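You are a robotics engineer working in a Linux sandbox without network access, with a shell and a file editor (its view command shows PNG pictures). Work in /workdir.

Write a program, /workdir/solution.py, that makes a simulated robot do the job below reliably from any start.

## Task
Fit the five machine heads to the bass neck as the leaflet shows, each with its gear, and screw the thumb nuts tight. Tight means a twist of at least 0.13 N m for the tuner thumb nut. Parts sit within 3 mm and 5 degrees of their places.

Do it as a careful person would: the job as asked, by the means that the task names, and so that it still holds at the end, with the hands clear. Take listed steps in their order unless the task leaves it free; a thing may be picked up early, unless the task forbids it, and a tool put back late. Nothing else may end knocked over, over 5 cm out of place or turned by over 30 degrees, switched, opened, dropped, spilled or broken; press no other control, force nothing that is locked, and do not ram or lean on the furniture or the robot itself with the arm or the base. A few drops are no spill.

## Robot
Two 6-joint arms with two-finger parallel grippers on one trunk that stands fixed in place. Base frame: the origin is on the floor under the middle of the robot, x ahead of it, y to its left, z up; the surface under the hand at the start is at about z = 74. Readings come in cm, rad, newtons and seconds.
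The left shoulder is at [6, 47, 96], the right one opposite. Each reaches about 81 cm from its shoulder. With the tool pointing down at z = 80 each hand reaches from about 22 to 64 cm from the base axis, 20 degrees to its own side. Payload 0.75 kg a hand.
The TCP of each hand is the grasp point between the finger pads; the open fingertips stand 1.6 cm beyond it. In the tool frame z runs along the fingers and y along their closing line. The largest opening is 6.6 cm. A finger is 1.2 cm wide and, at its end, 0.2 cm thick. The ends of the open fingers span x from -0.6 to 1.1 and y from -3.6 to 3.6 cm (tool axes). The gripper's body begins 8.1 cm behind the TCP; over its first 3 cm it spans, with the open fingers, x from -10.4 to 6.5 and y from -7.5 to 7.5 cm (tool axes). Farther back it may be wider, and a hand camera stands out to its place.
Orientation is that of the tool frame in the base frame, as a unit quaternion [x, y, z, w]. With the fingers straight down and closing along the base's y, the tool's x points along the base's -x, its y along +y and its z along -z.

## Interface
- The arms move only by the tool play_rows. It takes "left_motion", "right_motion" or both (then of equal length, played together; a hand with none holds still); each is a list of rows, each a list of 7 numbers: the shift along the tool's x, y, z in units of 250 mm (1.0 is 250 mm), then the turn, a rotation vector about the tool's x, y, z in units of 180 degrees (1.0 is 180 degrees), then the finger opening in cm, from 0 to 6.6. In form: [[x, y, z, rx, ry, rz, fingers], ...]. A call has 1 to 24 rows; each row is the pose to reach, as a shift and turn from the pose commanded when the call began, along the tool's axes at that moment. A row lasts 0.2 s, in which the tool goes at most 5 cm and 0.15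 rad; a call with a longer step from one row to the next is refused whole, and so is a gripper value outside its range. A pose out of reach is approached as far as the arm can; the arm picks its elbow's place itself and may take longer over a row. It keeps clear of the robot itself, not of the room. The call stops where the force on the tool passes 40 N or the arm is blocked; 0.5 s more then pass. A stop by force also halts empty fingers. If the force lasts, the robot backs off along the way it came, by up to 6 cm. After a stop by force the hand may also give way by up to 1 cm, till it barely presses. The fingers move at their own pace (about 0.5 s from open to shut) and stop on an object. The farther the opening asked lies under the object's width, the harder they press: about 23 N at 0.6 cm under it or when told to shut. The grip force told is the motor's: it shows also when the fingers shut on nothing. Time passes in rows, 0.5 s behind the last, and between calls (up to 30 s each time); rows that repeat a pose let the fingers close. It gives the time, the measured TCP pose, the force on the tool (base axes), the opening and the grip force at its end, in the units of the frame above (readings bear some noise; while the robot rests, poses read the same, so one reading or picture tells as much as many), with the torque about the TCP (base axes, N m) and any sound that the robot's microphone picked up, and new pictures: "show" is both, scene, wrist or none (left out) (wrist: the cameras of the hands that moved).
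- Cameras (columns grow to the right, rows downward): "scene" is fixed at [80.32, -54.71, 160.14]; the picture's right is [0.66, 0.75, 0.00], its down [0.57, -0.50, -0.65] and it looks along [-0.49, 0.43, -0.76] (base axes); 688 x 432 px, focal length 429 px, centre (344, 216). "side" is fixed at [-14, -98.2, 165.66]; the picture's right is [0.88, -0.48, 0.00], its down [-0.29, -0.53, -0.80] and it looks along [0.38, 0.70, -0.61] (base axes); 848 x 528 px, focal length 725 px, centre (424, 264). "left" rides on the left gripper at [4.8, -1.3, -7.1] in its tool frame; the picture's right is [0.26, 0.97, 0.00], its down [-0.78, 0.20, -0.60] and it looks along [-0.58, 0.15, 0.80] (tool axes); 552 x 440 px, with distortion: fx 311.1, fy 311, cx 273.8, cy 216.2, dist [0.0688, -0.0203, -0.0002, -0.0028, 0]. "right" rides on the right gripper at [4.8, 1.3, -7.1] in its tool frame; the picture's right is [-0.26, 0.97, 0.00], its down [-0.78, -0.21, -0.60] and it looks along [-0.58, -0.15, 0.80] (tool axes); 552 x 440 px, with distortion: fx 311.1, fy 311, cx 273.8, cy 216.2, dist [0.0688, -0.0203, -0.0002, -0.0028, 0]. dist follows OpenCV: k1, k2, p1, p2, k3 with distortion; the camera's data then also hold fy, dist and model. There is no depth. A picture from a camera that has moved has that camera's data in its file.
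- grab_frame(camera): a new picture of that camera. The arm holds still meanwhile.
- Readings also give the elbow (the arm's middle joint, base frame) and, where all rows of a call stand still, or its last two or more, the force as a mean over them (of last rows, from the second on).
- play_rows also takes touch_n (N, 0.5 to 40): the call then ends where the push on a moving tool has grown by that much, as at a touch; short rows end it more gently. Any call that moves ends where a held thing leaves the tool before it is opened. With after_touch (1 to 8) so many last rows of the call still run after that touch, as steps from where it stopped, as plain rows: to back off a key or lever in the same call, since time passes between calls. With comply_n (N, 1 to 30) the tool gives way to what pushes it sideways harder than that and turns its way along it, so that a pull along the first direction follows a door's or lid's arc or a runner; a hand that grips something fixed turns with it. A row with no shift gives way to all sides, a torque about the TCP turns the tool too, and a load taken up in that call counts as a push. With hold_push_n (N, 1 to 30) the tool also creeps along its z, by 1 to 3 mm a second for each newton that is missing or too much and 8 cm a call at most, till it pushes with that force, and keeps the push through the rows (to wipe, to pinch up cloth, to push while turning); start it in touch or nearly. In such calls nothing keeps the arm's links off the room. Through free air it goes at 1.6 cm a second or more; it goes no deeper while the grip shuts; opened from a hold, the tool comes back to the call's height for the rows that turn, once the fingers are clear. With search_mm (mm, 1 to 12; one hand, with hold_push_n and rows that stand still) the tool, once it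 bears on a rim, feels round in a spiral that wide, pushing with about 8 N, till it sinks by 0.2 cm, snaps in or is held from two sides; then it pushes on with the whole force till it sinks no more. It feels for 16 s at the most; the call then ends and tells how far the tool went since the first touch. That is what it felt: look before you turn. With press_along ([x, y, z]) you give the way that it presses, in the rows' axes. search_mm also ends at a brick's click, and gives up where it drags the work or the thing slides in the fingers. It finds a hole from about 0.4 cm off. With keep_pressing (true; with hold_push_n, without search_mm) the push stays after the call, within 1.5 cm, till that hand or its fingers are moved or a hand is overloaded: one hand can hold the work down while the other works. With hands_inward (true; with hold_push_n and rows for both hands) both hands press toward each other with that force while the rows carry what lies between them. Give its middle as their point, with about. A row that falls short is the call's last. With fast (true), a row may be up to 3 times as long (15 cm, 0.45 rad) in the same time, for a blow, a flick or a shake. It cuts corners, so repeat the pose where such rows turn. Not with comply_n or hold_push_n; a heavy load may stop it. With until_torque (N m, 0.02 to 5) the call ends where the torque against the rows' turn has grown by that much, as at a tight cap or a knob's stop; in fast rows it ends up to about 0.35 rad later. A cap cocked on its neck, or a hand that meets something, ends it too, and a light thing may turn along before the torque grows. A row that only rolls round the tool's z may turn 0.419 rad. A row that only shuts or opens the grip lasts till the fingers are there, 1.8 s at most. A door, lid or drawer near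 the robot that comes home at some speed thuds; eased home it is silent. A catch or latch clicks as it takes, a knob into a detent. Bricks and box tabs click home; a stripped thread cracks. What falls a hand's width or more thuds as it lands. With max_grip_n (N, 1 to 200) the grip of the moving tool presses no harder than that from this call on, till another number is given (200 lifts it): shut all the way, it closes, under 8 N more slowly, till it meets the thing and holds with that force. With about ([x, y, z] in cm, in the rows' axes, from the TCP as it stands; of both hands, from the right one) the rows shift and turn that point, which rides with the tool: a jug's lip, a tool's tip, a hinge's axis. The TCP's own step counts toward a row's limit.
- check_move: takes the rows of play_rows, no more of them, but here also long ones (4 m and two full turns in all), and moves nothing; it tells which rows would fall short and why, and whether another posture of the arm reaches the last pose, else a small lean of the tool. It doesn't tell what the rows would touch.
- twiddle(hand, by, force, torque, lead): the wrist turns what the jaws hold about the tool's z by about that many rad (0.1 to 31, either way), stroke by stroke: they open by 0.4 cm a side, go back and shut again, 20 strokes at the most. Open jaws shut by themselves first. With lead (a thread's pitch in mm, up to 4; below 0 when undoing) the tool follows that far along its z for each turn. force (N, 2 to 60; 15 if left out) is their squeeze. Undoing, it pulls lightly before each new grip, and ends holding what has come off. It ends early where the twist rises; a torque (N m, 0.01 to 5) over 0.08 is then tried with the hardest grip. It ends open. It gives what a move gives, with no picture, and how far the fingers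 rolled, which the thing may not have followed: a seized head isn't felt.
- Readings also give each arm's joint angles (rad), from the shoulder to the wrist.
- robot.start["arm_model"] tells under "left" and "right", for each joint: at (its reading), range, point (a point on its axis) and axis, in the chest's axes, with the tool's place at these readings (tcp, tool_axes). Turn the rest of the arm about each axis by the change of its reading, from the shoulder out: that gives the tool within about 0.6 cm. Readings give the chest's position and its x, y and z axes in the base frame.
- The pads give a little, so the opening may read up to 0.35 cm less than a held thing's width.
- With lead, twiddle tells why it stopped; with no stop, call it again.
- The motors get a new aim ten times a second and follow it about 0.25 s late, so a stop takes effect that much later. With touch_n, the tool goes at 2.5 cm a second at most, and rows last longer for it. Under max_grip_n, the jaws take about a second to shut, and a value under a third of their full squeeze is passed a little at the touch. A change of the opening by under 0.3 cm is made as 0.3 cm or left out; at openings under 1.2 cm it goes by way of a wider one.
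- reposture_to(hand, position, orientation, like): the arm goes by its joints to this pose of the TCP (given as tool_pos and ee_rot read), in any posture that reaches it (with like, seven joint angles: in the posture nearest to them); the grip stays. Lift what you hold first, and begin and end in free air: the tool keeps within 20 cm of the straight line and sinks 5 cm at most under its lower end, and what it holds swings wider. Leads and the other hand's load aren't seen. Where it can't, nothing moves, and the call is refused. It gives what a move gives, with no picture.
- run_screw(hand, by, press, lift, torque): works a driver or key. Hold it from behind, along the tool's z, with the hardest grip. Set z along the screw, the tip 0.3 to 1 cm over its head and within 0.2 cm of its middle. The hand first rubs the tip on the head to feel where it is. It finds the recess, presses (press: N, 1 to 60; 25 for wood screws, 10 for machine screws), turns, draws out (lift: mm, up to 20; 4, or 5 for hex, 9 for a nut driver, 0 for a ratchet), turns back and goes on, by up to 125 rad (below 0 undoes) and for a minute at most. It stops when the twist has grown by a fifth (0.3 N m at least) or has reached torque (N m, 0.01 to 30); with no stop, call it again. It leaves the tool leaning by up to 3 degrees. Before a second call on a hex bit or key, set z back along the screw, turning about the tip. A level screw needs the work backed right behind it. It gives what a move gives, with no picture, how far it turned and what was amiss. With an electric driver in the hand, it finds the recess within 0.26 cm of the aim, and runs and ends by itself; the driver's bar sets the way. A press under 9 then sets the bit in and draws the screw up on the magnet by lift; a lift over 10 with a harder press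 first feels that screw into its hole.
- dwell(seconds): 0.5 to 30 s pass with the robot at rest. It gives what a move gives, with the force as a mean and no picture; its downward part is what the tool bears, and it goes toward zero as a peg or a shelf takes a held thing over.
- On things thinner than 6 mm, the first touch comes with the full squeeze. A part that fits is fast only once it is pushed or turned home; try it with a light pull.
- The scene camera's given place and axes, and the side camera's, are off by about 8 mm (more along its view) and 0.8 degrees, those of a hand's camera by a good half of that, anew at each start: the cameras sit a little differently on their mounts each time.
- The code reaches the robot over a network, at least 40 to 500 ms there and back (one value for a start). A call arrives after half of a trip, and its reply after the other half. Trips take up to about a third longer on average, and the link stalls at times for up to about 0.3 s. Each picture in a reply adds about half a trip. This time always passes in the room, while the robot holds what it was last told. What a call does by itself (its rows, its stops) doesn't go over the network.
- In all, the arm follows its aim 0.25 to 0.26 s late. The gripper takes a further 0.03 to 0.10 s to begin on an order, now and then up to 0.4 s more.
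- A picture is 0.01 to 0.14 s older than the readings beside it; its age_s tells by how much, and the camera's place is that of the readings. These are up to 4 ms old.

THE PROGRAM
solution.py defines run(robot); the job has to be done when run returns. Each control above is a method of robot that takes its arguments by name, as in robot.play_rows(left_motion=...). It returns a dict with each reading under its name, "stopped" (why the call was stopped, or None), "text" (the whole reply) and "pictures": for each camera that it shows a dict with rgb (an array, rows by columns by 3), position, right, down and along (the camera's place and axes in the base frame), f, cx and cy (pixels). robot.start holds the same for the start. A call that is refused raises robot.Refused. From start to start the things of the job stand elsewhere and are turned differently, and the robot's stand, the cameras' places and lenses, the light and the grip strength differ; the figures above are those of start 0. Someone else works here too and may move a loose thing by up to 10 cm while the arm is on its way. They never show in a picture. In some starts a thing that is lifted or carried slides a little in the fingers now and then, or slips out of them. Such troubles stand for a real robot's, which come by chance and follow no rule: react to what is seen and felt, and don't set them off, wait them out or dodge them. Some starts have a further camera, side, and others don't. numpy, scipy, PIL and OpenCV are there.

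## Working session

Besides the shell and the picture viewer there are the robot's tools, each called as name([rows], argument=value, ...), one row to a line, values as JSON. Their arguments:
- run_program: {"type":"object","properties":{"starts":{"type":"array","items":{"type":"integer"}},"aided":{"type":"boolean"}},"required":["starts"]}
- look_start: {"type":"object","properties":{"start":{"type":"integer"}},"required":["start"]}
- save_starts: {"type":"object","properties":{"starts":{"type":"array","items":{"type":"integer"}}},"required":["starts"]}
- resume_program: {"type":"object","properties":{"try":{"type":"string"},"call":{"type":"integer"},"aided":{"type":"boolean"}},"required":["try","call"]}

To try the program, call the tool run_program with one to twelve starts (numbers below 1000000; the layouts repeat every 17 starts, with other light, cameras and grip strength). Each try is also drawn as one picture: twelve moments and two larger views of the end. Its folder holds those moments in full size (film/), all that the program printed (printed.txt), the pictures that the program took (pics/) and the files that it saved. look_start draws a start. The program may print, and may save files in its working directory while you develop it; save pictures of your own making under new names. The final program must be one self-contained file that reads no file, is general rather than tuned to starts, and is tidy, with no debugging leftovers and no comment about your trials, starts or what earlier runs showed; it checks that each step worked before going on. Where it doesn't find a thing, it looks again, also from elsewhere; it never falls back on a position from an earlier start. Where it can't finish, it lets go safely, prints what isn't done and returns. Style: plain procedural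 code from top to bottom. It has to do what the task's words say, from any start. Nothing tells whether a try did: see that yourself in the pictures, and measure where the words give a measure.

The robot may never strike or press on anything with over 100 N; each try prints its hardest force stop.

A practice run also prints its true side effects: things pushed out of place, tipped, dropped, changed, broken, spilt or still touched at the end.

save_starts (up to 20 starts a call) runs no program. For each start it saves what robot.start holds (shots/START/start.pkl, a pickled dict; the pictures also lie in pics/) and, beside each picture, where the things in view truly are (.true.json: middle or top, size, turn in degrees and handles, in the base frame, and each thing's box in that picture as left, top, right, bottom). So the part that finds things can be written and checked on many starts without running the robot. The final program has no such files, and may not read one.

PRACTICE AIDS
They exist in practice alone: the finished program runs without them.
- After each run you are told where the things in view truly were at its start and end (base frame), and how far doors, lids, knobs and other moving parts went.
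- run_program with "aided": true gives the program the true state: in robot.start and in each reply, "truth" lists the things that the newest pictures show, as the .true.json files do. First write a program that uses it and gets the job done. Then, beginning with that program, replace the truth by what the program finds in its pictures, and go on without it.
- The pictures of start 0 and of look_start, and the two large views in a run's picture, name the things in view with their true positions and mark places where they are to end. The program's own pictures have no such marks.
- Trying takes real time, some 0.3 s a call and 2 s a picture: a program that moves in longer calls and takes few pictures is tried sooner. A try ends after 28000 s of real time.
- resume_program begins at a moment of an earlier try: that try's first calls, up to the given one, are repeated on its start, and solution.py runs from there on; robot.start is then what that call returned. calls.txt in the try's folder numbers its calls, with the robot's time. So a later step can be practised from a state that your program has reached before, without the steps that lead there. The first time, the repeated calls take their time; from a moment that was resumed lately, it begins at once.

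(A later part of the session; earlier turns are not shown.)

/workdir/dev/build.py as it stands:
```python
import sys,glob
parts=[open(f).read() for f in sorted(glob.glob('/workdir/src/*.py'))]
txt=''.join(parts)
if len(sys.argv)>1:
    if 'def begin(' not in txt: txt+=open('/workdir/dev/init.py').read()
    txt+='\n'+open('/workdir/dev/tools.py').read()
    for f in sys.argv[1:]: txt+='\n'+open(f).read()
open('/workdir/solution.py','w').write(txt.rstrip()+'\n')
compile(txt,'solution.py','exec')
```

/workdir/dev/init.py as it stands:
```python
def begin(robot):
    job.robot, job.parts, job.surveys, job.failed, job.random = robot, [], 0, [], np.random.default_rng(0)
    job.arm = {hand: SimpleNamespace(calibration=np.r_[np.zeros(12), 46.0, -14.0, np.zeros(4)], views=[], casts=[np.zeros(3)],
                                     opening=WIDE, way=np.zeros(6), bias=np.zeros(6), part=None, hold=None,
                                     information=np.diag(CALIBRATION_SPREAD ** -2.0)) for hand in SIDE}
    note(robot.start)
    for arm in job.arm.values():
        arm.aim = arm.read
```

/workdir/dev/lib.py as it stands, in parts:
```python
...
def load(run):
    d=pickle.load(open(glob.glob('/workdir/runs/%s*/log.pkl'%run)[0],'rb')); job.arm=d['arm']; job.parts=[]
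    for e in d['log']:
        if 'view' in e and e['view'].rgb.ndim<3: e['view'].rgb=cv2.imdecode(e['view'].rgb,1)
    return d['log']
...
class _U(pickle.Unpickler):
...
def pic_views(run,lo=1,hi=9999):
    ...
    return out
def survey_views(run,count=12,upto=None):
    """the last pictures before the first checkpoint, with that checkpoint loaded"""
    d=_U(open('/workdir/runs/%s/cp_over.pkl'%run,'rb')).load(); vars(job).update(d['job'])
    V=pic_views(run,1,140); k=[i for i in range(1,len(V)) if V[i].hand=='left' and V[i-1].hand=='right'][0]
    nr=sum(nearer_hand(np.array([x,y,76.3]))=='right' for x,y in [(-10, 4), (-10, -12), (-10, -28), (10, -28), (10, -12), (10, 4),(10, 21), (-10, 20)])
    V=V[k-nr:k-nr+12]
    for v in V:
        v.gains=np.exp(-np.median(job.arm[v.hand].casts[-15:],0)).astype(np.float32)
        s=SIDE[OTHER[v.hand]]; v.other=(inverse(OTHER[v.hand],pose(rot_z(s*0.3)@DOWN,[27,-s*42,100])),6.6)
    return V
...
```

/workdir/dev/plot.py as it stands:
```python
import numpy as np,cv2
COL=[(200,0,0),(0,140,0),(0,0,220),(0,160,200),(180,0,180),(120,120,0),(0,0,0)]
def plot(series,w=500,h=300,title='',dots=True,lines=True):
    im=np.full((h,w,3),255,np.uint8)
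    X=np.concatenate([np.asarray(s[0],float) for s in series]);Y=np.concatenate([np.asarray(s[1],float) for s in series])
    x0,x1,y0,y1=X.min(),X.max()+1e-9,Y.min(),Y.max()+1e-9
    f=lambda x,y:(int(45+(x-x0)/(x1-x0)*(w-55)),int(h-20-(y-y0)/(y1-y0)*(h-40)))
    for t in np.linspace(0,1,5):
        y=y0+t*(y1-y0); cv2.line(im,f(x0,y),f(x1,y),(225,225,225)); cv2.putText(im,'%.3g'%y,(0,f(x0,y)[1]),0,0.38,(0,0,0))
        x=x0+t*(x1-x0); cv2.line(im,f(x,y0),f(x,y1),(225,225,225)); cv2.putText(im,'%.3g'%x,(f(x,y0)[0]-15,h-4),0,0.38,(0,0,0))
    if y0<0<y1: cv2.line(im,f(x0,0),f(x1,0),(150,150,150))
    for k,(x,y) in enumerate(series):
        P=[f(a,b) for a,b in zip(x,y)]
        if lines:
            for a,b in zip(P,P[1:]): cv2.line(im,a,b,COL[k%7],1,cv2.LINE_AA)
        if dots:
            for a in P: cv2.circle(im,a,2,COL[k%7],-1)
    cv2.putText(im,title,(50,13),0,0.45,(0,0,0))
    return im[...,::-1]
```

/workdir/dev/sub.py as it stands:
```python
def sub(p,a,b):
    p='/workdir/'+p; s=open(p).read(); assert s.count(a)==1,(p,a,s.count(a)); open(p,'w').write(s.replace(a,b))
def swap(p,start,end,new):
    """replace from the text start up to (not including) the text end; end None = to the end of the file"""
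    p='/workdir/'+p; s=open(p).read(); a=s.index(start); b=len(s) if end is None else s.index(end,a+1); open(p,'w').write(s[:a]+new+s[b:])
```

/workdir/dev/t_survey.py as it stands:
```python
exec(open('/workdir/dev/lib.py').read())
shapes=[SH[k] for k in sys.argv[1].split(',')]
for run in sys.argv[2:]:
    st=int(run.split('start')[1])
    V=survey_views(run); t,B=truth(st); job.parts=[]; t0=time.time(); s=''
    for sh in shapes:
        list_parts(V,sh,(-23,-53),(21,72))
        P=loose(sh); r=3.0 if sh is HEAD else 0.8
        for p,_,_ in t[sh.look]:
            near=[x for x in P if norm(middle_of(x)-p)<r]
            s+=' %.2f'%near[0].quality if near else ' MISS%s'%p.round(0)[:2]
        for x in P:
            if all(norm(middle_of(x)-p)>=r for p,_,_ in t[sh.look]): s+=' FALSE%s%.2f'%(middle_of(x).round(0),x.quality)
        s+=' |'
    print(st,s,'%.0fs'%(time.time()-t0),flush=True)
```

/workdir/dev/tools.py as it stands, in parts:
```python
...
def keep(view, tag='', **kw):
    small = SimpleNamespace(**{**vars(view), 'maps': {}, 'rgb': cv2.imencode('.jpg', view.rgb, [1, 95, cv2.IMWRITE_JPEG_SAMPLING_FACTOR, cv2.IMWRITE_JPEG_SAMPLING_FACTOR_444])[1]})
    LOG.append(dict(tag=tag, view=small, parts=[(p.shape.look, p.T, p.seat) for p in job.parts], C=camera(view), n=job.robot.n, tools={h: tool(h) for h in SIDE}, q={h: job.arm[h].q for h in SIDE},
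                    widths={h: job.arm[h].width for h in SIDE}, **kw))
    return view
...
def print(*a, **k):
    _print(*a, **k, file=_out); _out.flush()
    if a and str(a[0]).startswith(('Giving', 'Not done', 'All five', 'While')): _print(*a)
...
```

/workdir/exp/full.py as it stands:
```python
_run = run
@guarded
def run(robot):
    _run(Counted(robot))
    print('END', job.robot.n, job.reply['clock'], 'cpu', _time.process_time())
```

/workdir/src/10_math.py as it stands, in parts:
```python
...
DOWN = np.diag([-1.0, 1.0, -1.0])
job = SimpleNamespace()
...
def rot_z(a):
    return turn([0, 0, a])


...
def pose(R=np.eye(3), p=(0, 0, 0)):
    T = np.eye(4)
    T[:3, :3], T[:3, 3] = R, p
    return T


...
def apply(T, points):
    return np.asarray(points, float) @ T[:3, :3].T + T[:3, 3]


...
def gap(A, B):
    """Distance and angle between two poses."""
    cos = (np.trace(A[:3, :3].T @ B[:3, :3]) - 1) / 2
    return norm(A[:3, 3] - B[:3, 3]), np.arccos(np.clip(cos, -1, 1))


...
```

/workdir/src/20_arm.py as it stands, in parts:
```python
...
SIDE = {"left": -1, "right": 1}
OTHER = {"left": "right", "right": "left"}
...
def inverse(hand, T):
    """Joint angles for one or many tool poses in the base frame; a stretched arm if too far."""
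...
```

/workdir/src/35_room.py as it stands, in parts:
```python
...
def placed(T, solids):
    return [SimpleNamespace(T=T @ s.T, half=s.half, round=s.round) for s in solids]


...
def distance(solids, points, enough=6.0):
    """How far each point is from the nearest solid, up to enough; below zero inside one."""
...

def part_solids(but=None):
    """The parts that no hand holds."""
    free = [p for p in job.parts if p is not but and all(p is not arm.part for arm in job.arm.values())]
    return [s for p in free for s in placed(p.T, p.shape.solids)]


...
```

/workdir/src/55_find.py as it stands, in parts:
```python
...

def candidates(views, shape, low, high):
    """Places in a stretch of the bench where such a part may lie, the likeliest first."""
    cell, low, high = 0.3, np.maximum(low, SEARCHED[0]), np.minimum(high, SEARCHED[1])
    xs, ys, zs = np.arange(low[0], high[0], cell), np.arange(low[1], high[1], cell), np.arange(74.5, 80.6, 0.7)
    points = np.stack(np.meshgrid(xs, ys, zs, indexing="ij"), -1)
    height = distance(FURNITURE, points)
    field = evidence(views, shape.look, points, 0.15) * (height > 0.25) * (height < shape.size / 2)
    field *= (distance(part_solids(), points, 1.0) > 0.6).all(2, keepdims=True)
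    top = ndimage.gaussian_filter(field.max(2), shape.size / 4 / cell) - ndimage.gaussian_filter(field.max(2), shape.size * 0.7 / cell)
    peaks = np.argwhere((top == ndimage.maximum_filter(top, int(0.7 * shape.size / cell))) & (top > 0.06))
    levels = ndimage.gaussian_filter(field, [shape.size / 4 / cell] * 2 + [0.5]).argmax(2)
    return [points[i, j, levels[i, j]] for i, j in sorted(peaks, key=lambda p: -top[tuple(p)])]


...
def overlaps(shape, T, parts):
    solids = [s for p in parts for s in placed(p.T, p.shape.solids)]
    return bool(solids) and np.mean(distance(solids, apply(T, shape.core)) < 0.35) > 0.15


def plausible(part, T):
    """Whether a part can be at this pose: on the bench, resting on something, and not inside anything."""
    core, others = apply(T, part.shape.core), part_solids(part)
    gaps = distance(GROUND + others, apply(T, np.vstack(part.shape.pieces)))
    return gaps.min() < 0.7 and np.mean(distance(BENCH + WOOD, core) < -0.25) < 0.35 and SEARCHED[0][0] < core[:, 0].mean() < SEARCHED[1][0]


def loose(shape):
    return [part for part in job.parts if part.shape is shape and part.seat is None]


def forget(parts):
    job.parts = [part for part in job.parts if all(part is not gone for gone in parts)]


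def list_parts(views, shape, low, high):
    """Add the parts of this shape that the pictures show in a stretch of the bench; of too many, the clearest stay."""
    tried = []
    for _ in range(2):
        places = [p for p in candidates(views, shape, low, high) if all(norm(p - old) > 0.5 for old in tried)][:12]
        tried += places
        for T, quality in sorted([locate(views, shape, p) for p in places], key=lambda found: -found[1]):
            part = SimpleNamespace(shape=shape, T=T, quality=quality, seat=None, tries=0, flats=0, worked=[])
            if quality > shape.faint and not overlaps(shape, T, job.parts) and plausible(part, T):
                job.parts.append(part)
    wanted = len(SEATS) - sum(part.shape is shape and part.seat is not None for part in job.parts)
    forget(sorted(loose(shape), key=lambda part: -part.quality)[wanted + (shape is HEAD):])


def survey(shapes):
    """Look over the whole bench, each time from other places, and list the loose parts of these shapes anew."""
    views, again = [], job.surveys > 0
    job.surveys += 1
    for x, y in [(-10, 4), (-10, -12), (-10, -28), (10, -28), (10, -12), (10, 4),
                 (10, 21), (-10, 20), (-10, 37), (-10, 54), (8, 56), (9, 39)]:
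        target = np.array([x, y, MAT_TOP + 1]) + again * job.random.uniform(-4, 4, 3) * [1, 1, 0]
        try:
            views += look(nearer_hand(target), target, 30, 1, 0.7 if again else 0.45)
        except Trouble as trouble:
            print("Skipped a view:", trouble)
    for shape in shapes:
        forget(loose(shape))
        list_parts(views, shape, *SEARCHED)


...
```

View /workdir/v/a.png

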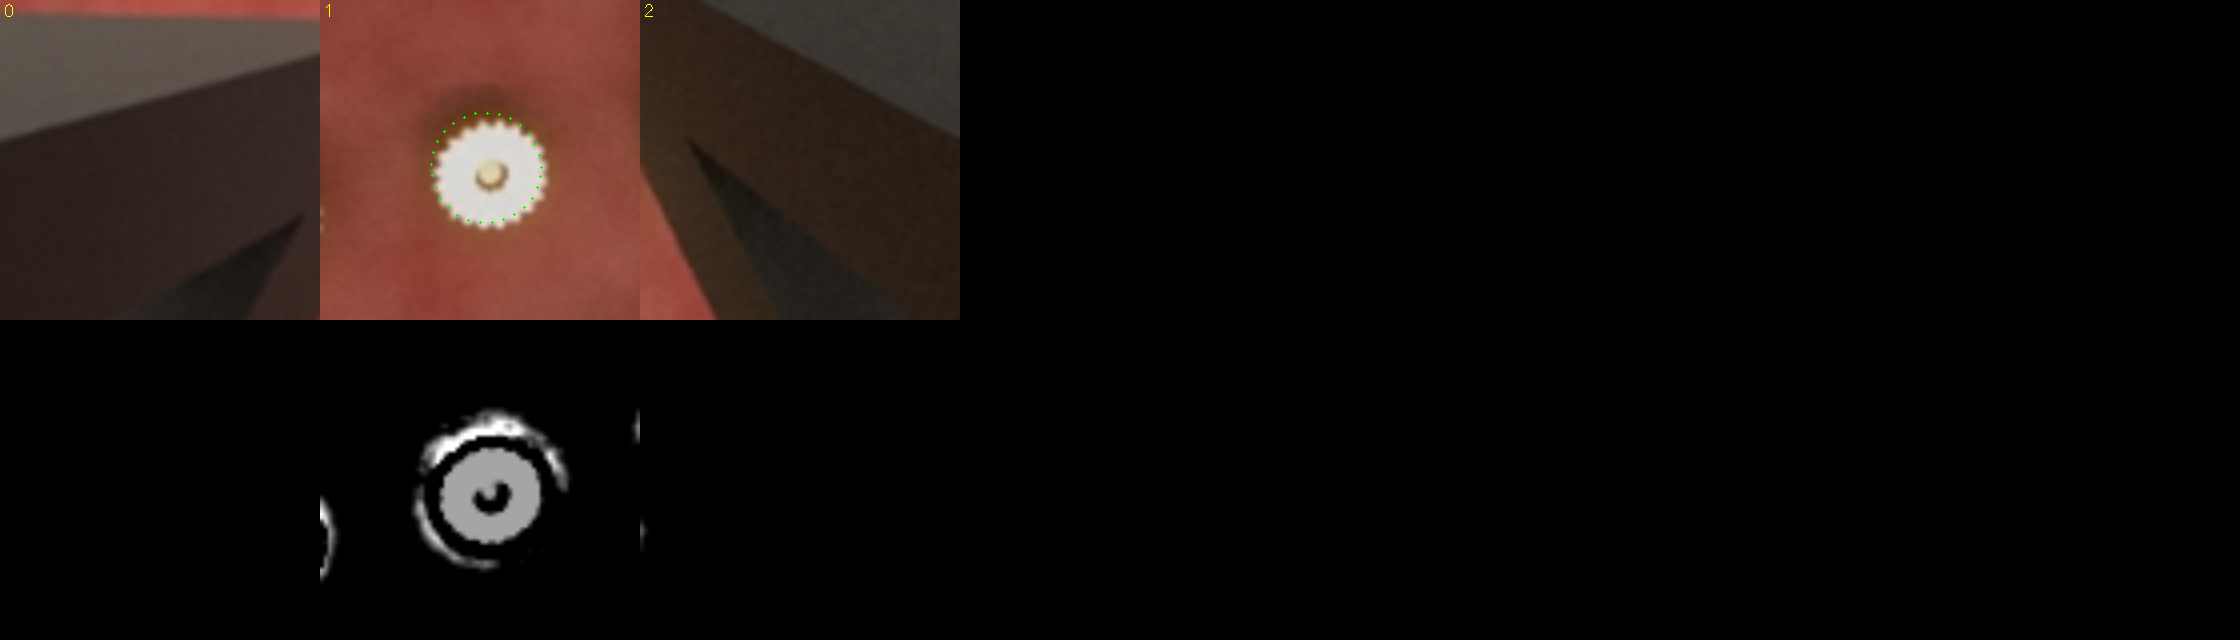

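```bash
cd /workdir && python3 - <<'EOF'
exec(open('/workdir/dev/sub.py').read())
sub('src/55_find.py','''def candidates(views, shape, low, high):''','''def rivals(shape):
    """The known parts that leave no room for another of this shape: its like, and those that were seen clearly."""
    return [part for part in job.parts if part.shape is shape or part.seat is not None or part.quality > 0.65]


def candidates(views, shape, low, high):''')
sub('src/55_find.py','''(distance(part_solids(), points, 1.0) > 0.6)''','''(distance(solids_of(rivals(shape)), points, 1.0) > 0.6)''')
sub('src/55_find.py','''    solids = [s for p in parts for s in placed(p.T, p.shape.solids)]
    return bool(solids) and np.mean(distance(solids, apply(T, shape.core)) < 0.35) > 0.15''','''    return np.mean(distance(solids_of(parts), apply(T, shape.core)) < 0.35) > 0.15''')
sub('src/55_find.py','''            part = SimpleNamespace(shape=shape, T=T, quality=quality, seat=None, tries=0, flats=0, worked=[])
            if quality > shape.faint and not overlaps(shape, T, job.parts) and plausible(part, T):''','''            quality += 0.15 * (quality > 0 and any(gap(T, usual)[0] < 0.5 for usual in shape.usual))
            part = SimpleNamespace(shape=shape, T=T, quality=quality, seat=None, tries=0, flats=0, worked=[])
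            if quality > shape.faint and not overlaps(shape, T, rivals(shape)) and plausible(part, T):''')
sub('src/35_room.py','''def part_solids(but=None):
    """The parts that no hand holds."""
    free = [p for p in job.parts if p is not but and all(p is not arm.part for arm in job.arm.values())]
    return [s for p in free for s in placed(p.T, p.shape.solids)]
''','''def solids_of(parts):
    return [solid for part in parts for solid in placed(part.T, part.shape.solids)]


def part_solids(but=None):
    """The parts that no hand holds."""
    return solids_of([p for p in job.parts if p is not but and all(p is not arm.part for arm in job.arm.values())])
''')
EOF
sed -i 's/^def survey_views(run,count=12,upto=None):/def survey_views(run):\n    d=_U(open("\/workdir\/runs\/%s\/cp_over.pkl"%run,"rb")).load(); vars(job).update(d["job"]); V=pic_views(run,1,d["n"])[-12:]\n    for v in V:\n        v.gains=np.exp(-np.median(job.arm[v.hand].casts[-15:],0)).astype(np.float32)\n        s=SIDE[OTHER[v.hand]]; v.other=(inverse(OTHER[v.hand],pose(rot_z(s*0.3)@DOWN,[27,-s*42,100])),6.6)\n    return V\ndef survey_views_old(run,count=12,upto=None):/' dev/lib.py; cat dev/par.sh; dev/par.sh t_survey.py metal,brass,black 044_; dev/par.sh t_survey.py metal,brass,black 042_
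```

```text
#!/bin/bash
# usage: par.sh script arg prefix
export OMP_NUM_THREADS=1 OPENBLAS_NUM_THREADS=1
R=($(ls /workdir/runs | grep "^$3")); n=${#R[@]}; h=$(( (n+1)/2 ))
python3 /workdir/dev/$1 $2 ${R[@]:0:$h} > /tmp/a.txt 2>&1 &
python3 /workdir/dev/$1 $2 ${R[@]:$h} > /tmp/b.txt 2>&1; wait; cat /tmp/a.txt /tmp/b.txt
0  0.56 0.66 0.84 0.62 0.77 FALSE[-8. 55. 77.]0.48 | 0.97 0.94 0.96 0.90 0.89 | 0.87 0.78 MISS[-14.   9.] 0.80 0.82 FALSE[-2. 57. 75.]0.76 | 68s
13  MISS[15. 52.] 0.75 0.78 MISS[ 1. 57.] 0.72 FALSE[ -6. -11.  76.]0.56 FALSE[ -6. -24.  76.]0.56 | 0.71 0.61 0.62 0.61 MISS[ -6. -26.] FALSE[  2. -42.  80.]0.53 | 0.75 0.79 0.74 0.82 0.75 | 63s
16  MISS[ 8. 55.] 0.74 0.72 MISS[-12.  54.] MISS[-19.  37.] FALSE[-5. -7. 75.]0.57 FALSE[  4. -12.  81.]0.50 | 0.71 0.72 0.76 0.81 0.82 | 0.86 0.82 0.78 MISS[-15. -10.] 0.79 FALSE[-9. 53. 76.]0.91 | 62s
5  MISS[13. 56.] 0.95 0.74 MISS[-5. 60.] 0.86 FALSE[11. 59. 75.]0.46 | 0.95 0.90 0.96 0.95 0.78 | 0.83 0.79 0.68 0.78 0.77 | 59s
0  0.80 0.58 0.86 0.66 0.77 FALSE[11. -4. 78.]0.65 | 0.85 0.94 0.91 0.91 0.94 | 0.86 MISS[11. -4.] 0.81 MISS[ -0. -18.] MISS[  0. -31.] FALSE[ 9. 47. 75.]0.76 FALSE[-7. 47. 80.]0.68 FALSE[ 4. 43. 77.]0.66 | 58s
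1  0.75 0.83 MISS[-9. 26.] 0.69 0.87 | 0.91 0.92 0.86 0.85 0.96 | 0.87 0.82 0.86 MISS[11. -0.] 0.74 | 65s
10  0.70 0.90 0.83 MISS[-2. 57.] 0.85 | 0.85 0.92 0.79 0.83 0.83 | 0.82 0.84 0.77 0.87 0.75 | 54s
14  MISS[-17.  47.] 0.77 0.87 MISS[-4. 52.] 0.86 | 0.85 0.85 0.88 0.86 0.79 | 0.71 0.80 0.79 0.79 0.76 | 52s
15  MISS[ 8. 57.] 0.70 0.66 MISS[-3. 58.] 0.91 | 0.83 0.84 0.85 0.88 0.81 | 0.81 0.82 0.83 0.76 0.86 | 53s
2  MISS[ 7. 60.] 0.93 0.79 0.48 0.84 FALSE[-12.  49.  79.]0.82 | 0.95 0.94 0.89 0.94 0.95 | 0.81 0.83 0.82 0.76 MISS[ -0. -29.] FALSE[-14.  57.  75.]0.78 | 52s
3  MISS[12. 56.] MISS[ 9. 41.] 0.95 MISS[-9. 58.] 0.82 | 0.94 0.94 0.95 0.96 0.96 | 0.84 0.79 0.92 0.81 0.83 | 48s
5  MISS[13. 56.] 0.94 0.75 MISS[-5. 60.] 0.85 FALSE[-8. 60. 78.]0.42 FALSE[11. 60. 75.]0.38 | 0.95 0.95 0.97 0.93 0.83 | 0.85 0.82 0.70 0.77 0.77 | 66s
6  MISS[12. 53.] 0.73 0.72 MISS[-8. 57.] 0.84 | 0.82 0.71 0.64 0.78 0.90 | 0.81 0.87 MISS[ 8. -3.] 0.90 0.74 FALSE[13. 52. 79.]0.74 | 53s
7  0.86 0.84 0.84 MISS[-7. 50.] 0.76 | 0.88 0.88 0.89 0.87 0.91 | 0.85 MISS[-1. -7.] MISS[  0. -17.] 0.83 MISS[ -5. -34.] FALSE[-10.  51.  76.]0.84 FALSE[-11.  55.  75.]0.82 FALSE[-10.  50.  77.]0.87 | 53s
8  MISS[ 8. 51.] MISS[ 9. 41.] 0.91 MISS[-8. 53.] MISS[-9. 37.] FALSE[ 7. 44. 79.]0.52 FALSE[ 8. 47. 77.]0.58 | 0.96 0.88 0.88 0.85 0.87 | MISS[-3. 10.] 0.90 0.85 0.77 0.76 FALSE[-20.  22.  74.]0.81 | 45s
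9  MISS[14. 57.] 0.82 0.89 0.67 0.83 FALSE[12. 58. 80.]0.40 FALSE[13. 60. 77.]0.51 | 0.65 0.54 0.64 0.79 0.83 | 0.77 0.77 0.85 MISS[  8. -15.] 0.80 FALSE[12. 39. 80.]0.73 | 50s
```

```bash
cd /workdir && ls runs/044_start13/pics | grep png | head -45 | tr '\n' ' '; sed -n 60,80p runs/044_start13/calls.txt | cut -c1-100
```

```text
000_left.png 000_right.png 000_scene.png 000_side.png 004_left.png 006_left.png 009_left.png 011_left.png 014_left.png 017_left.png 020_left.png 024_left.png 027_left.png 029_left.png 036_right.png 038_right.png 041_right.png 043_right.png 046_right.png 050_right.png 053_right.png 055_right.png 058_right.png 060_right.png 066_left.png 070_right.png 072_right.png 075_right.png 077_right.png 081_left.png 083_left.png 086_left.png 088_left.png 091_left.png 093_left.png 095_left.png 098_left.png 100_left.png 1027_left.png 1029_left.png 1035_right.png 1037_right.png 1039_right.png 103_left.png 1041_right.png 60 141.1 s play_rows
61 142.2 s play_rows
62 144.4 s play_rows
63 145.5 s play_rows
64 147.7 s play_rows
65 148.7 s play_rows
66 150.9 s play_rows
67 152.1 s play_rows
68 154.3 s play_rows
69 155.4 s play_rows
70 157.8 s play_rows
71 158.8 s play_rows
72 161.3 s play_rows
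73 162.4 s play_rows
74 194.6 s play_rows
75 195.7 s play_rows
76 200.9 s play_rows
77 202.0 s play_rows
78 204.9 s play_rows
79 206.1 s play_rows
80 214.8 s play_rows
```

```bash
cd /workdir && python3 - <<'EOF'
exec(open('/workdir/dev/sub.py').read())
swap('dev/lib.py','def survey_views(run):','def survey_views_old','''def survey_views(run):
    d=_U(open("/workdir/runs/%s/cp_over.pkl"%run,"rb")).load(); vars(job).update(d["job"])
    V=[e['view'] for e in load(run) if e['tag']=='survey'][:12]; vars(job).update(d["job"])
    if V: return V
    V=pic_views(run,1,200); k=max(i for i in range(len(V)) if V[i].n-(i+1)<=d['n']); V=V[k-11:k+1]
    for v in V:
        v.gains=np.exp(-np.median(job.arm[v.hand].casts[-15:],0)).astype(np.float32)
        s=SIDE[OTHER[v.hand]]; v.other=(inverse(OTHER[v.hand],pose(rot_z(s*0.3)@DOWN,[27,-s*42,100])),6.6)
    return V
''')
sub('src/55_find.py','''    for shape in shapes:
        forget(loose(shape))''','''    [keep(v, 'survey') for v in views]  # DEV
    for shape in shapes:
        forget(loose(shape))''')
EOF
python3 - <<'EOF'
exec(open('/workdir/dev/lib.py').read())
V=survey_views('044_start13'); print([(v.n,v.hand[0]) for v in V])
EOF
grep -c . runs/044_start13/calls.txt; ls runs/044_start13/pics | grep png | sort -n | tail -1
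```

```text
[(81, 'l'), (83, 'l'), (86, 'l'), (88, 'l'), (91, 'l'), (93, 'l'), (95, 'l'), (98, 'l'), (100, 'l'), (103, 'l'), (108, 'l'), (110, 'l')]
1448
1522_left.png
```

```bash
cd /workdir && python3 - <<'EOF'
exec(open('/workdir/dev/sub.py').read())
swap('dev/lib.py','    V=pic_views(run,1,200); k=max','def survey_views_old','''    return survey_views_old(run)
''')
EOF
dev/par.sh t_survey.py metal,brass,black 042_
```

```text
0  0.83 0.78 0.84 0.86 0.82 | 0.90 0.95 0.91 0.91 0.94 | 0.75 0.82 0.71 0.66 0.66 | 51s
1  0.80 0.75 0.84 0.90 0.84 | 0.91 0.91 0.86 0.85 0.96 | 0.69 0.83 0.62 0.72 0.74 | 47s
10  0.82 0.84 0.95 0.84 0.88 | 0.82 0.78 0.74 0.83 0.83 | 0.82 0.77 0.81 0.74 0.75 | 43s
14  0.87 0.84 0.88 0.94 0.96 | 0.88 0.88 0.88 0.86 0.80 | 0.78 0.80 0.77 0.74 0.76 | 40s
15  0.91 0.77 0.86 0.91 0.88 | 0.87 0.84 0.85 0.88 0.81 | 0.73 0.80 0.83 0.76 0.86 | 43s
2  0.91 0.88 0.84 0.88 0.86 | 0.95 0.94 0.89 0.94 0.95 | 0.77 0.83 0.79 0.75 0.69 | 40s
3  0.89 0.99 1.02 0.83 0.89 | 0.96 0.96 0.95 0.96 0.96 | 0.83 0.84 0.81 0.81 0.83 | 42s
5  0.92 0.88 0.95 0.89 0.87 | 0.89 0.90 0.92 0.89 0.87 | 0.74 0.83 0.83 0.77 0.77 | 46s
6  0.90 0.68 0.82 0.95 0.79 FALSE[ 8. 20. 79.]0.39 | 0.87 0.71 0.64 0.78 0.90 | 0.78 0.89 0.62 0.90 0.74 | 42s
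7  0.92 0.98 0.90 0.92 0.90 | 0.82 0.81 0.75 0.81 0.84 | 0.74 0.79 0.66 0.85 0.72 | 47s
8  0.93 0.85 0.92 0.87 0.95 | 0.96 0.88 0.88 0.85 0.87 | 0.71 0.75 0.80 0.73 0.76 | 40s
9  0.90 0.77 0.97 0.86 0.82 | 0.84 0.82 0.73 0.83 0.83 | 0.79 0.79 0.79 0.63 0.80 | 45s
```

```bash
cd /workdir && python3 dev/build.py exp/full.py && rm -rf old/src7 && cp -r src old/src7
```

```text
(no output)
```

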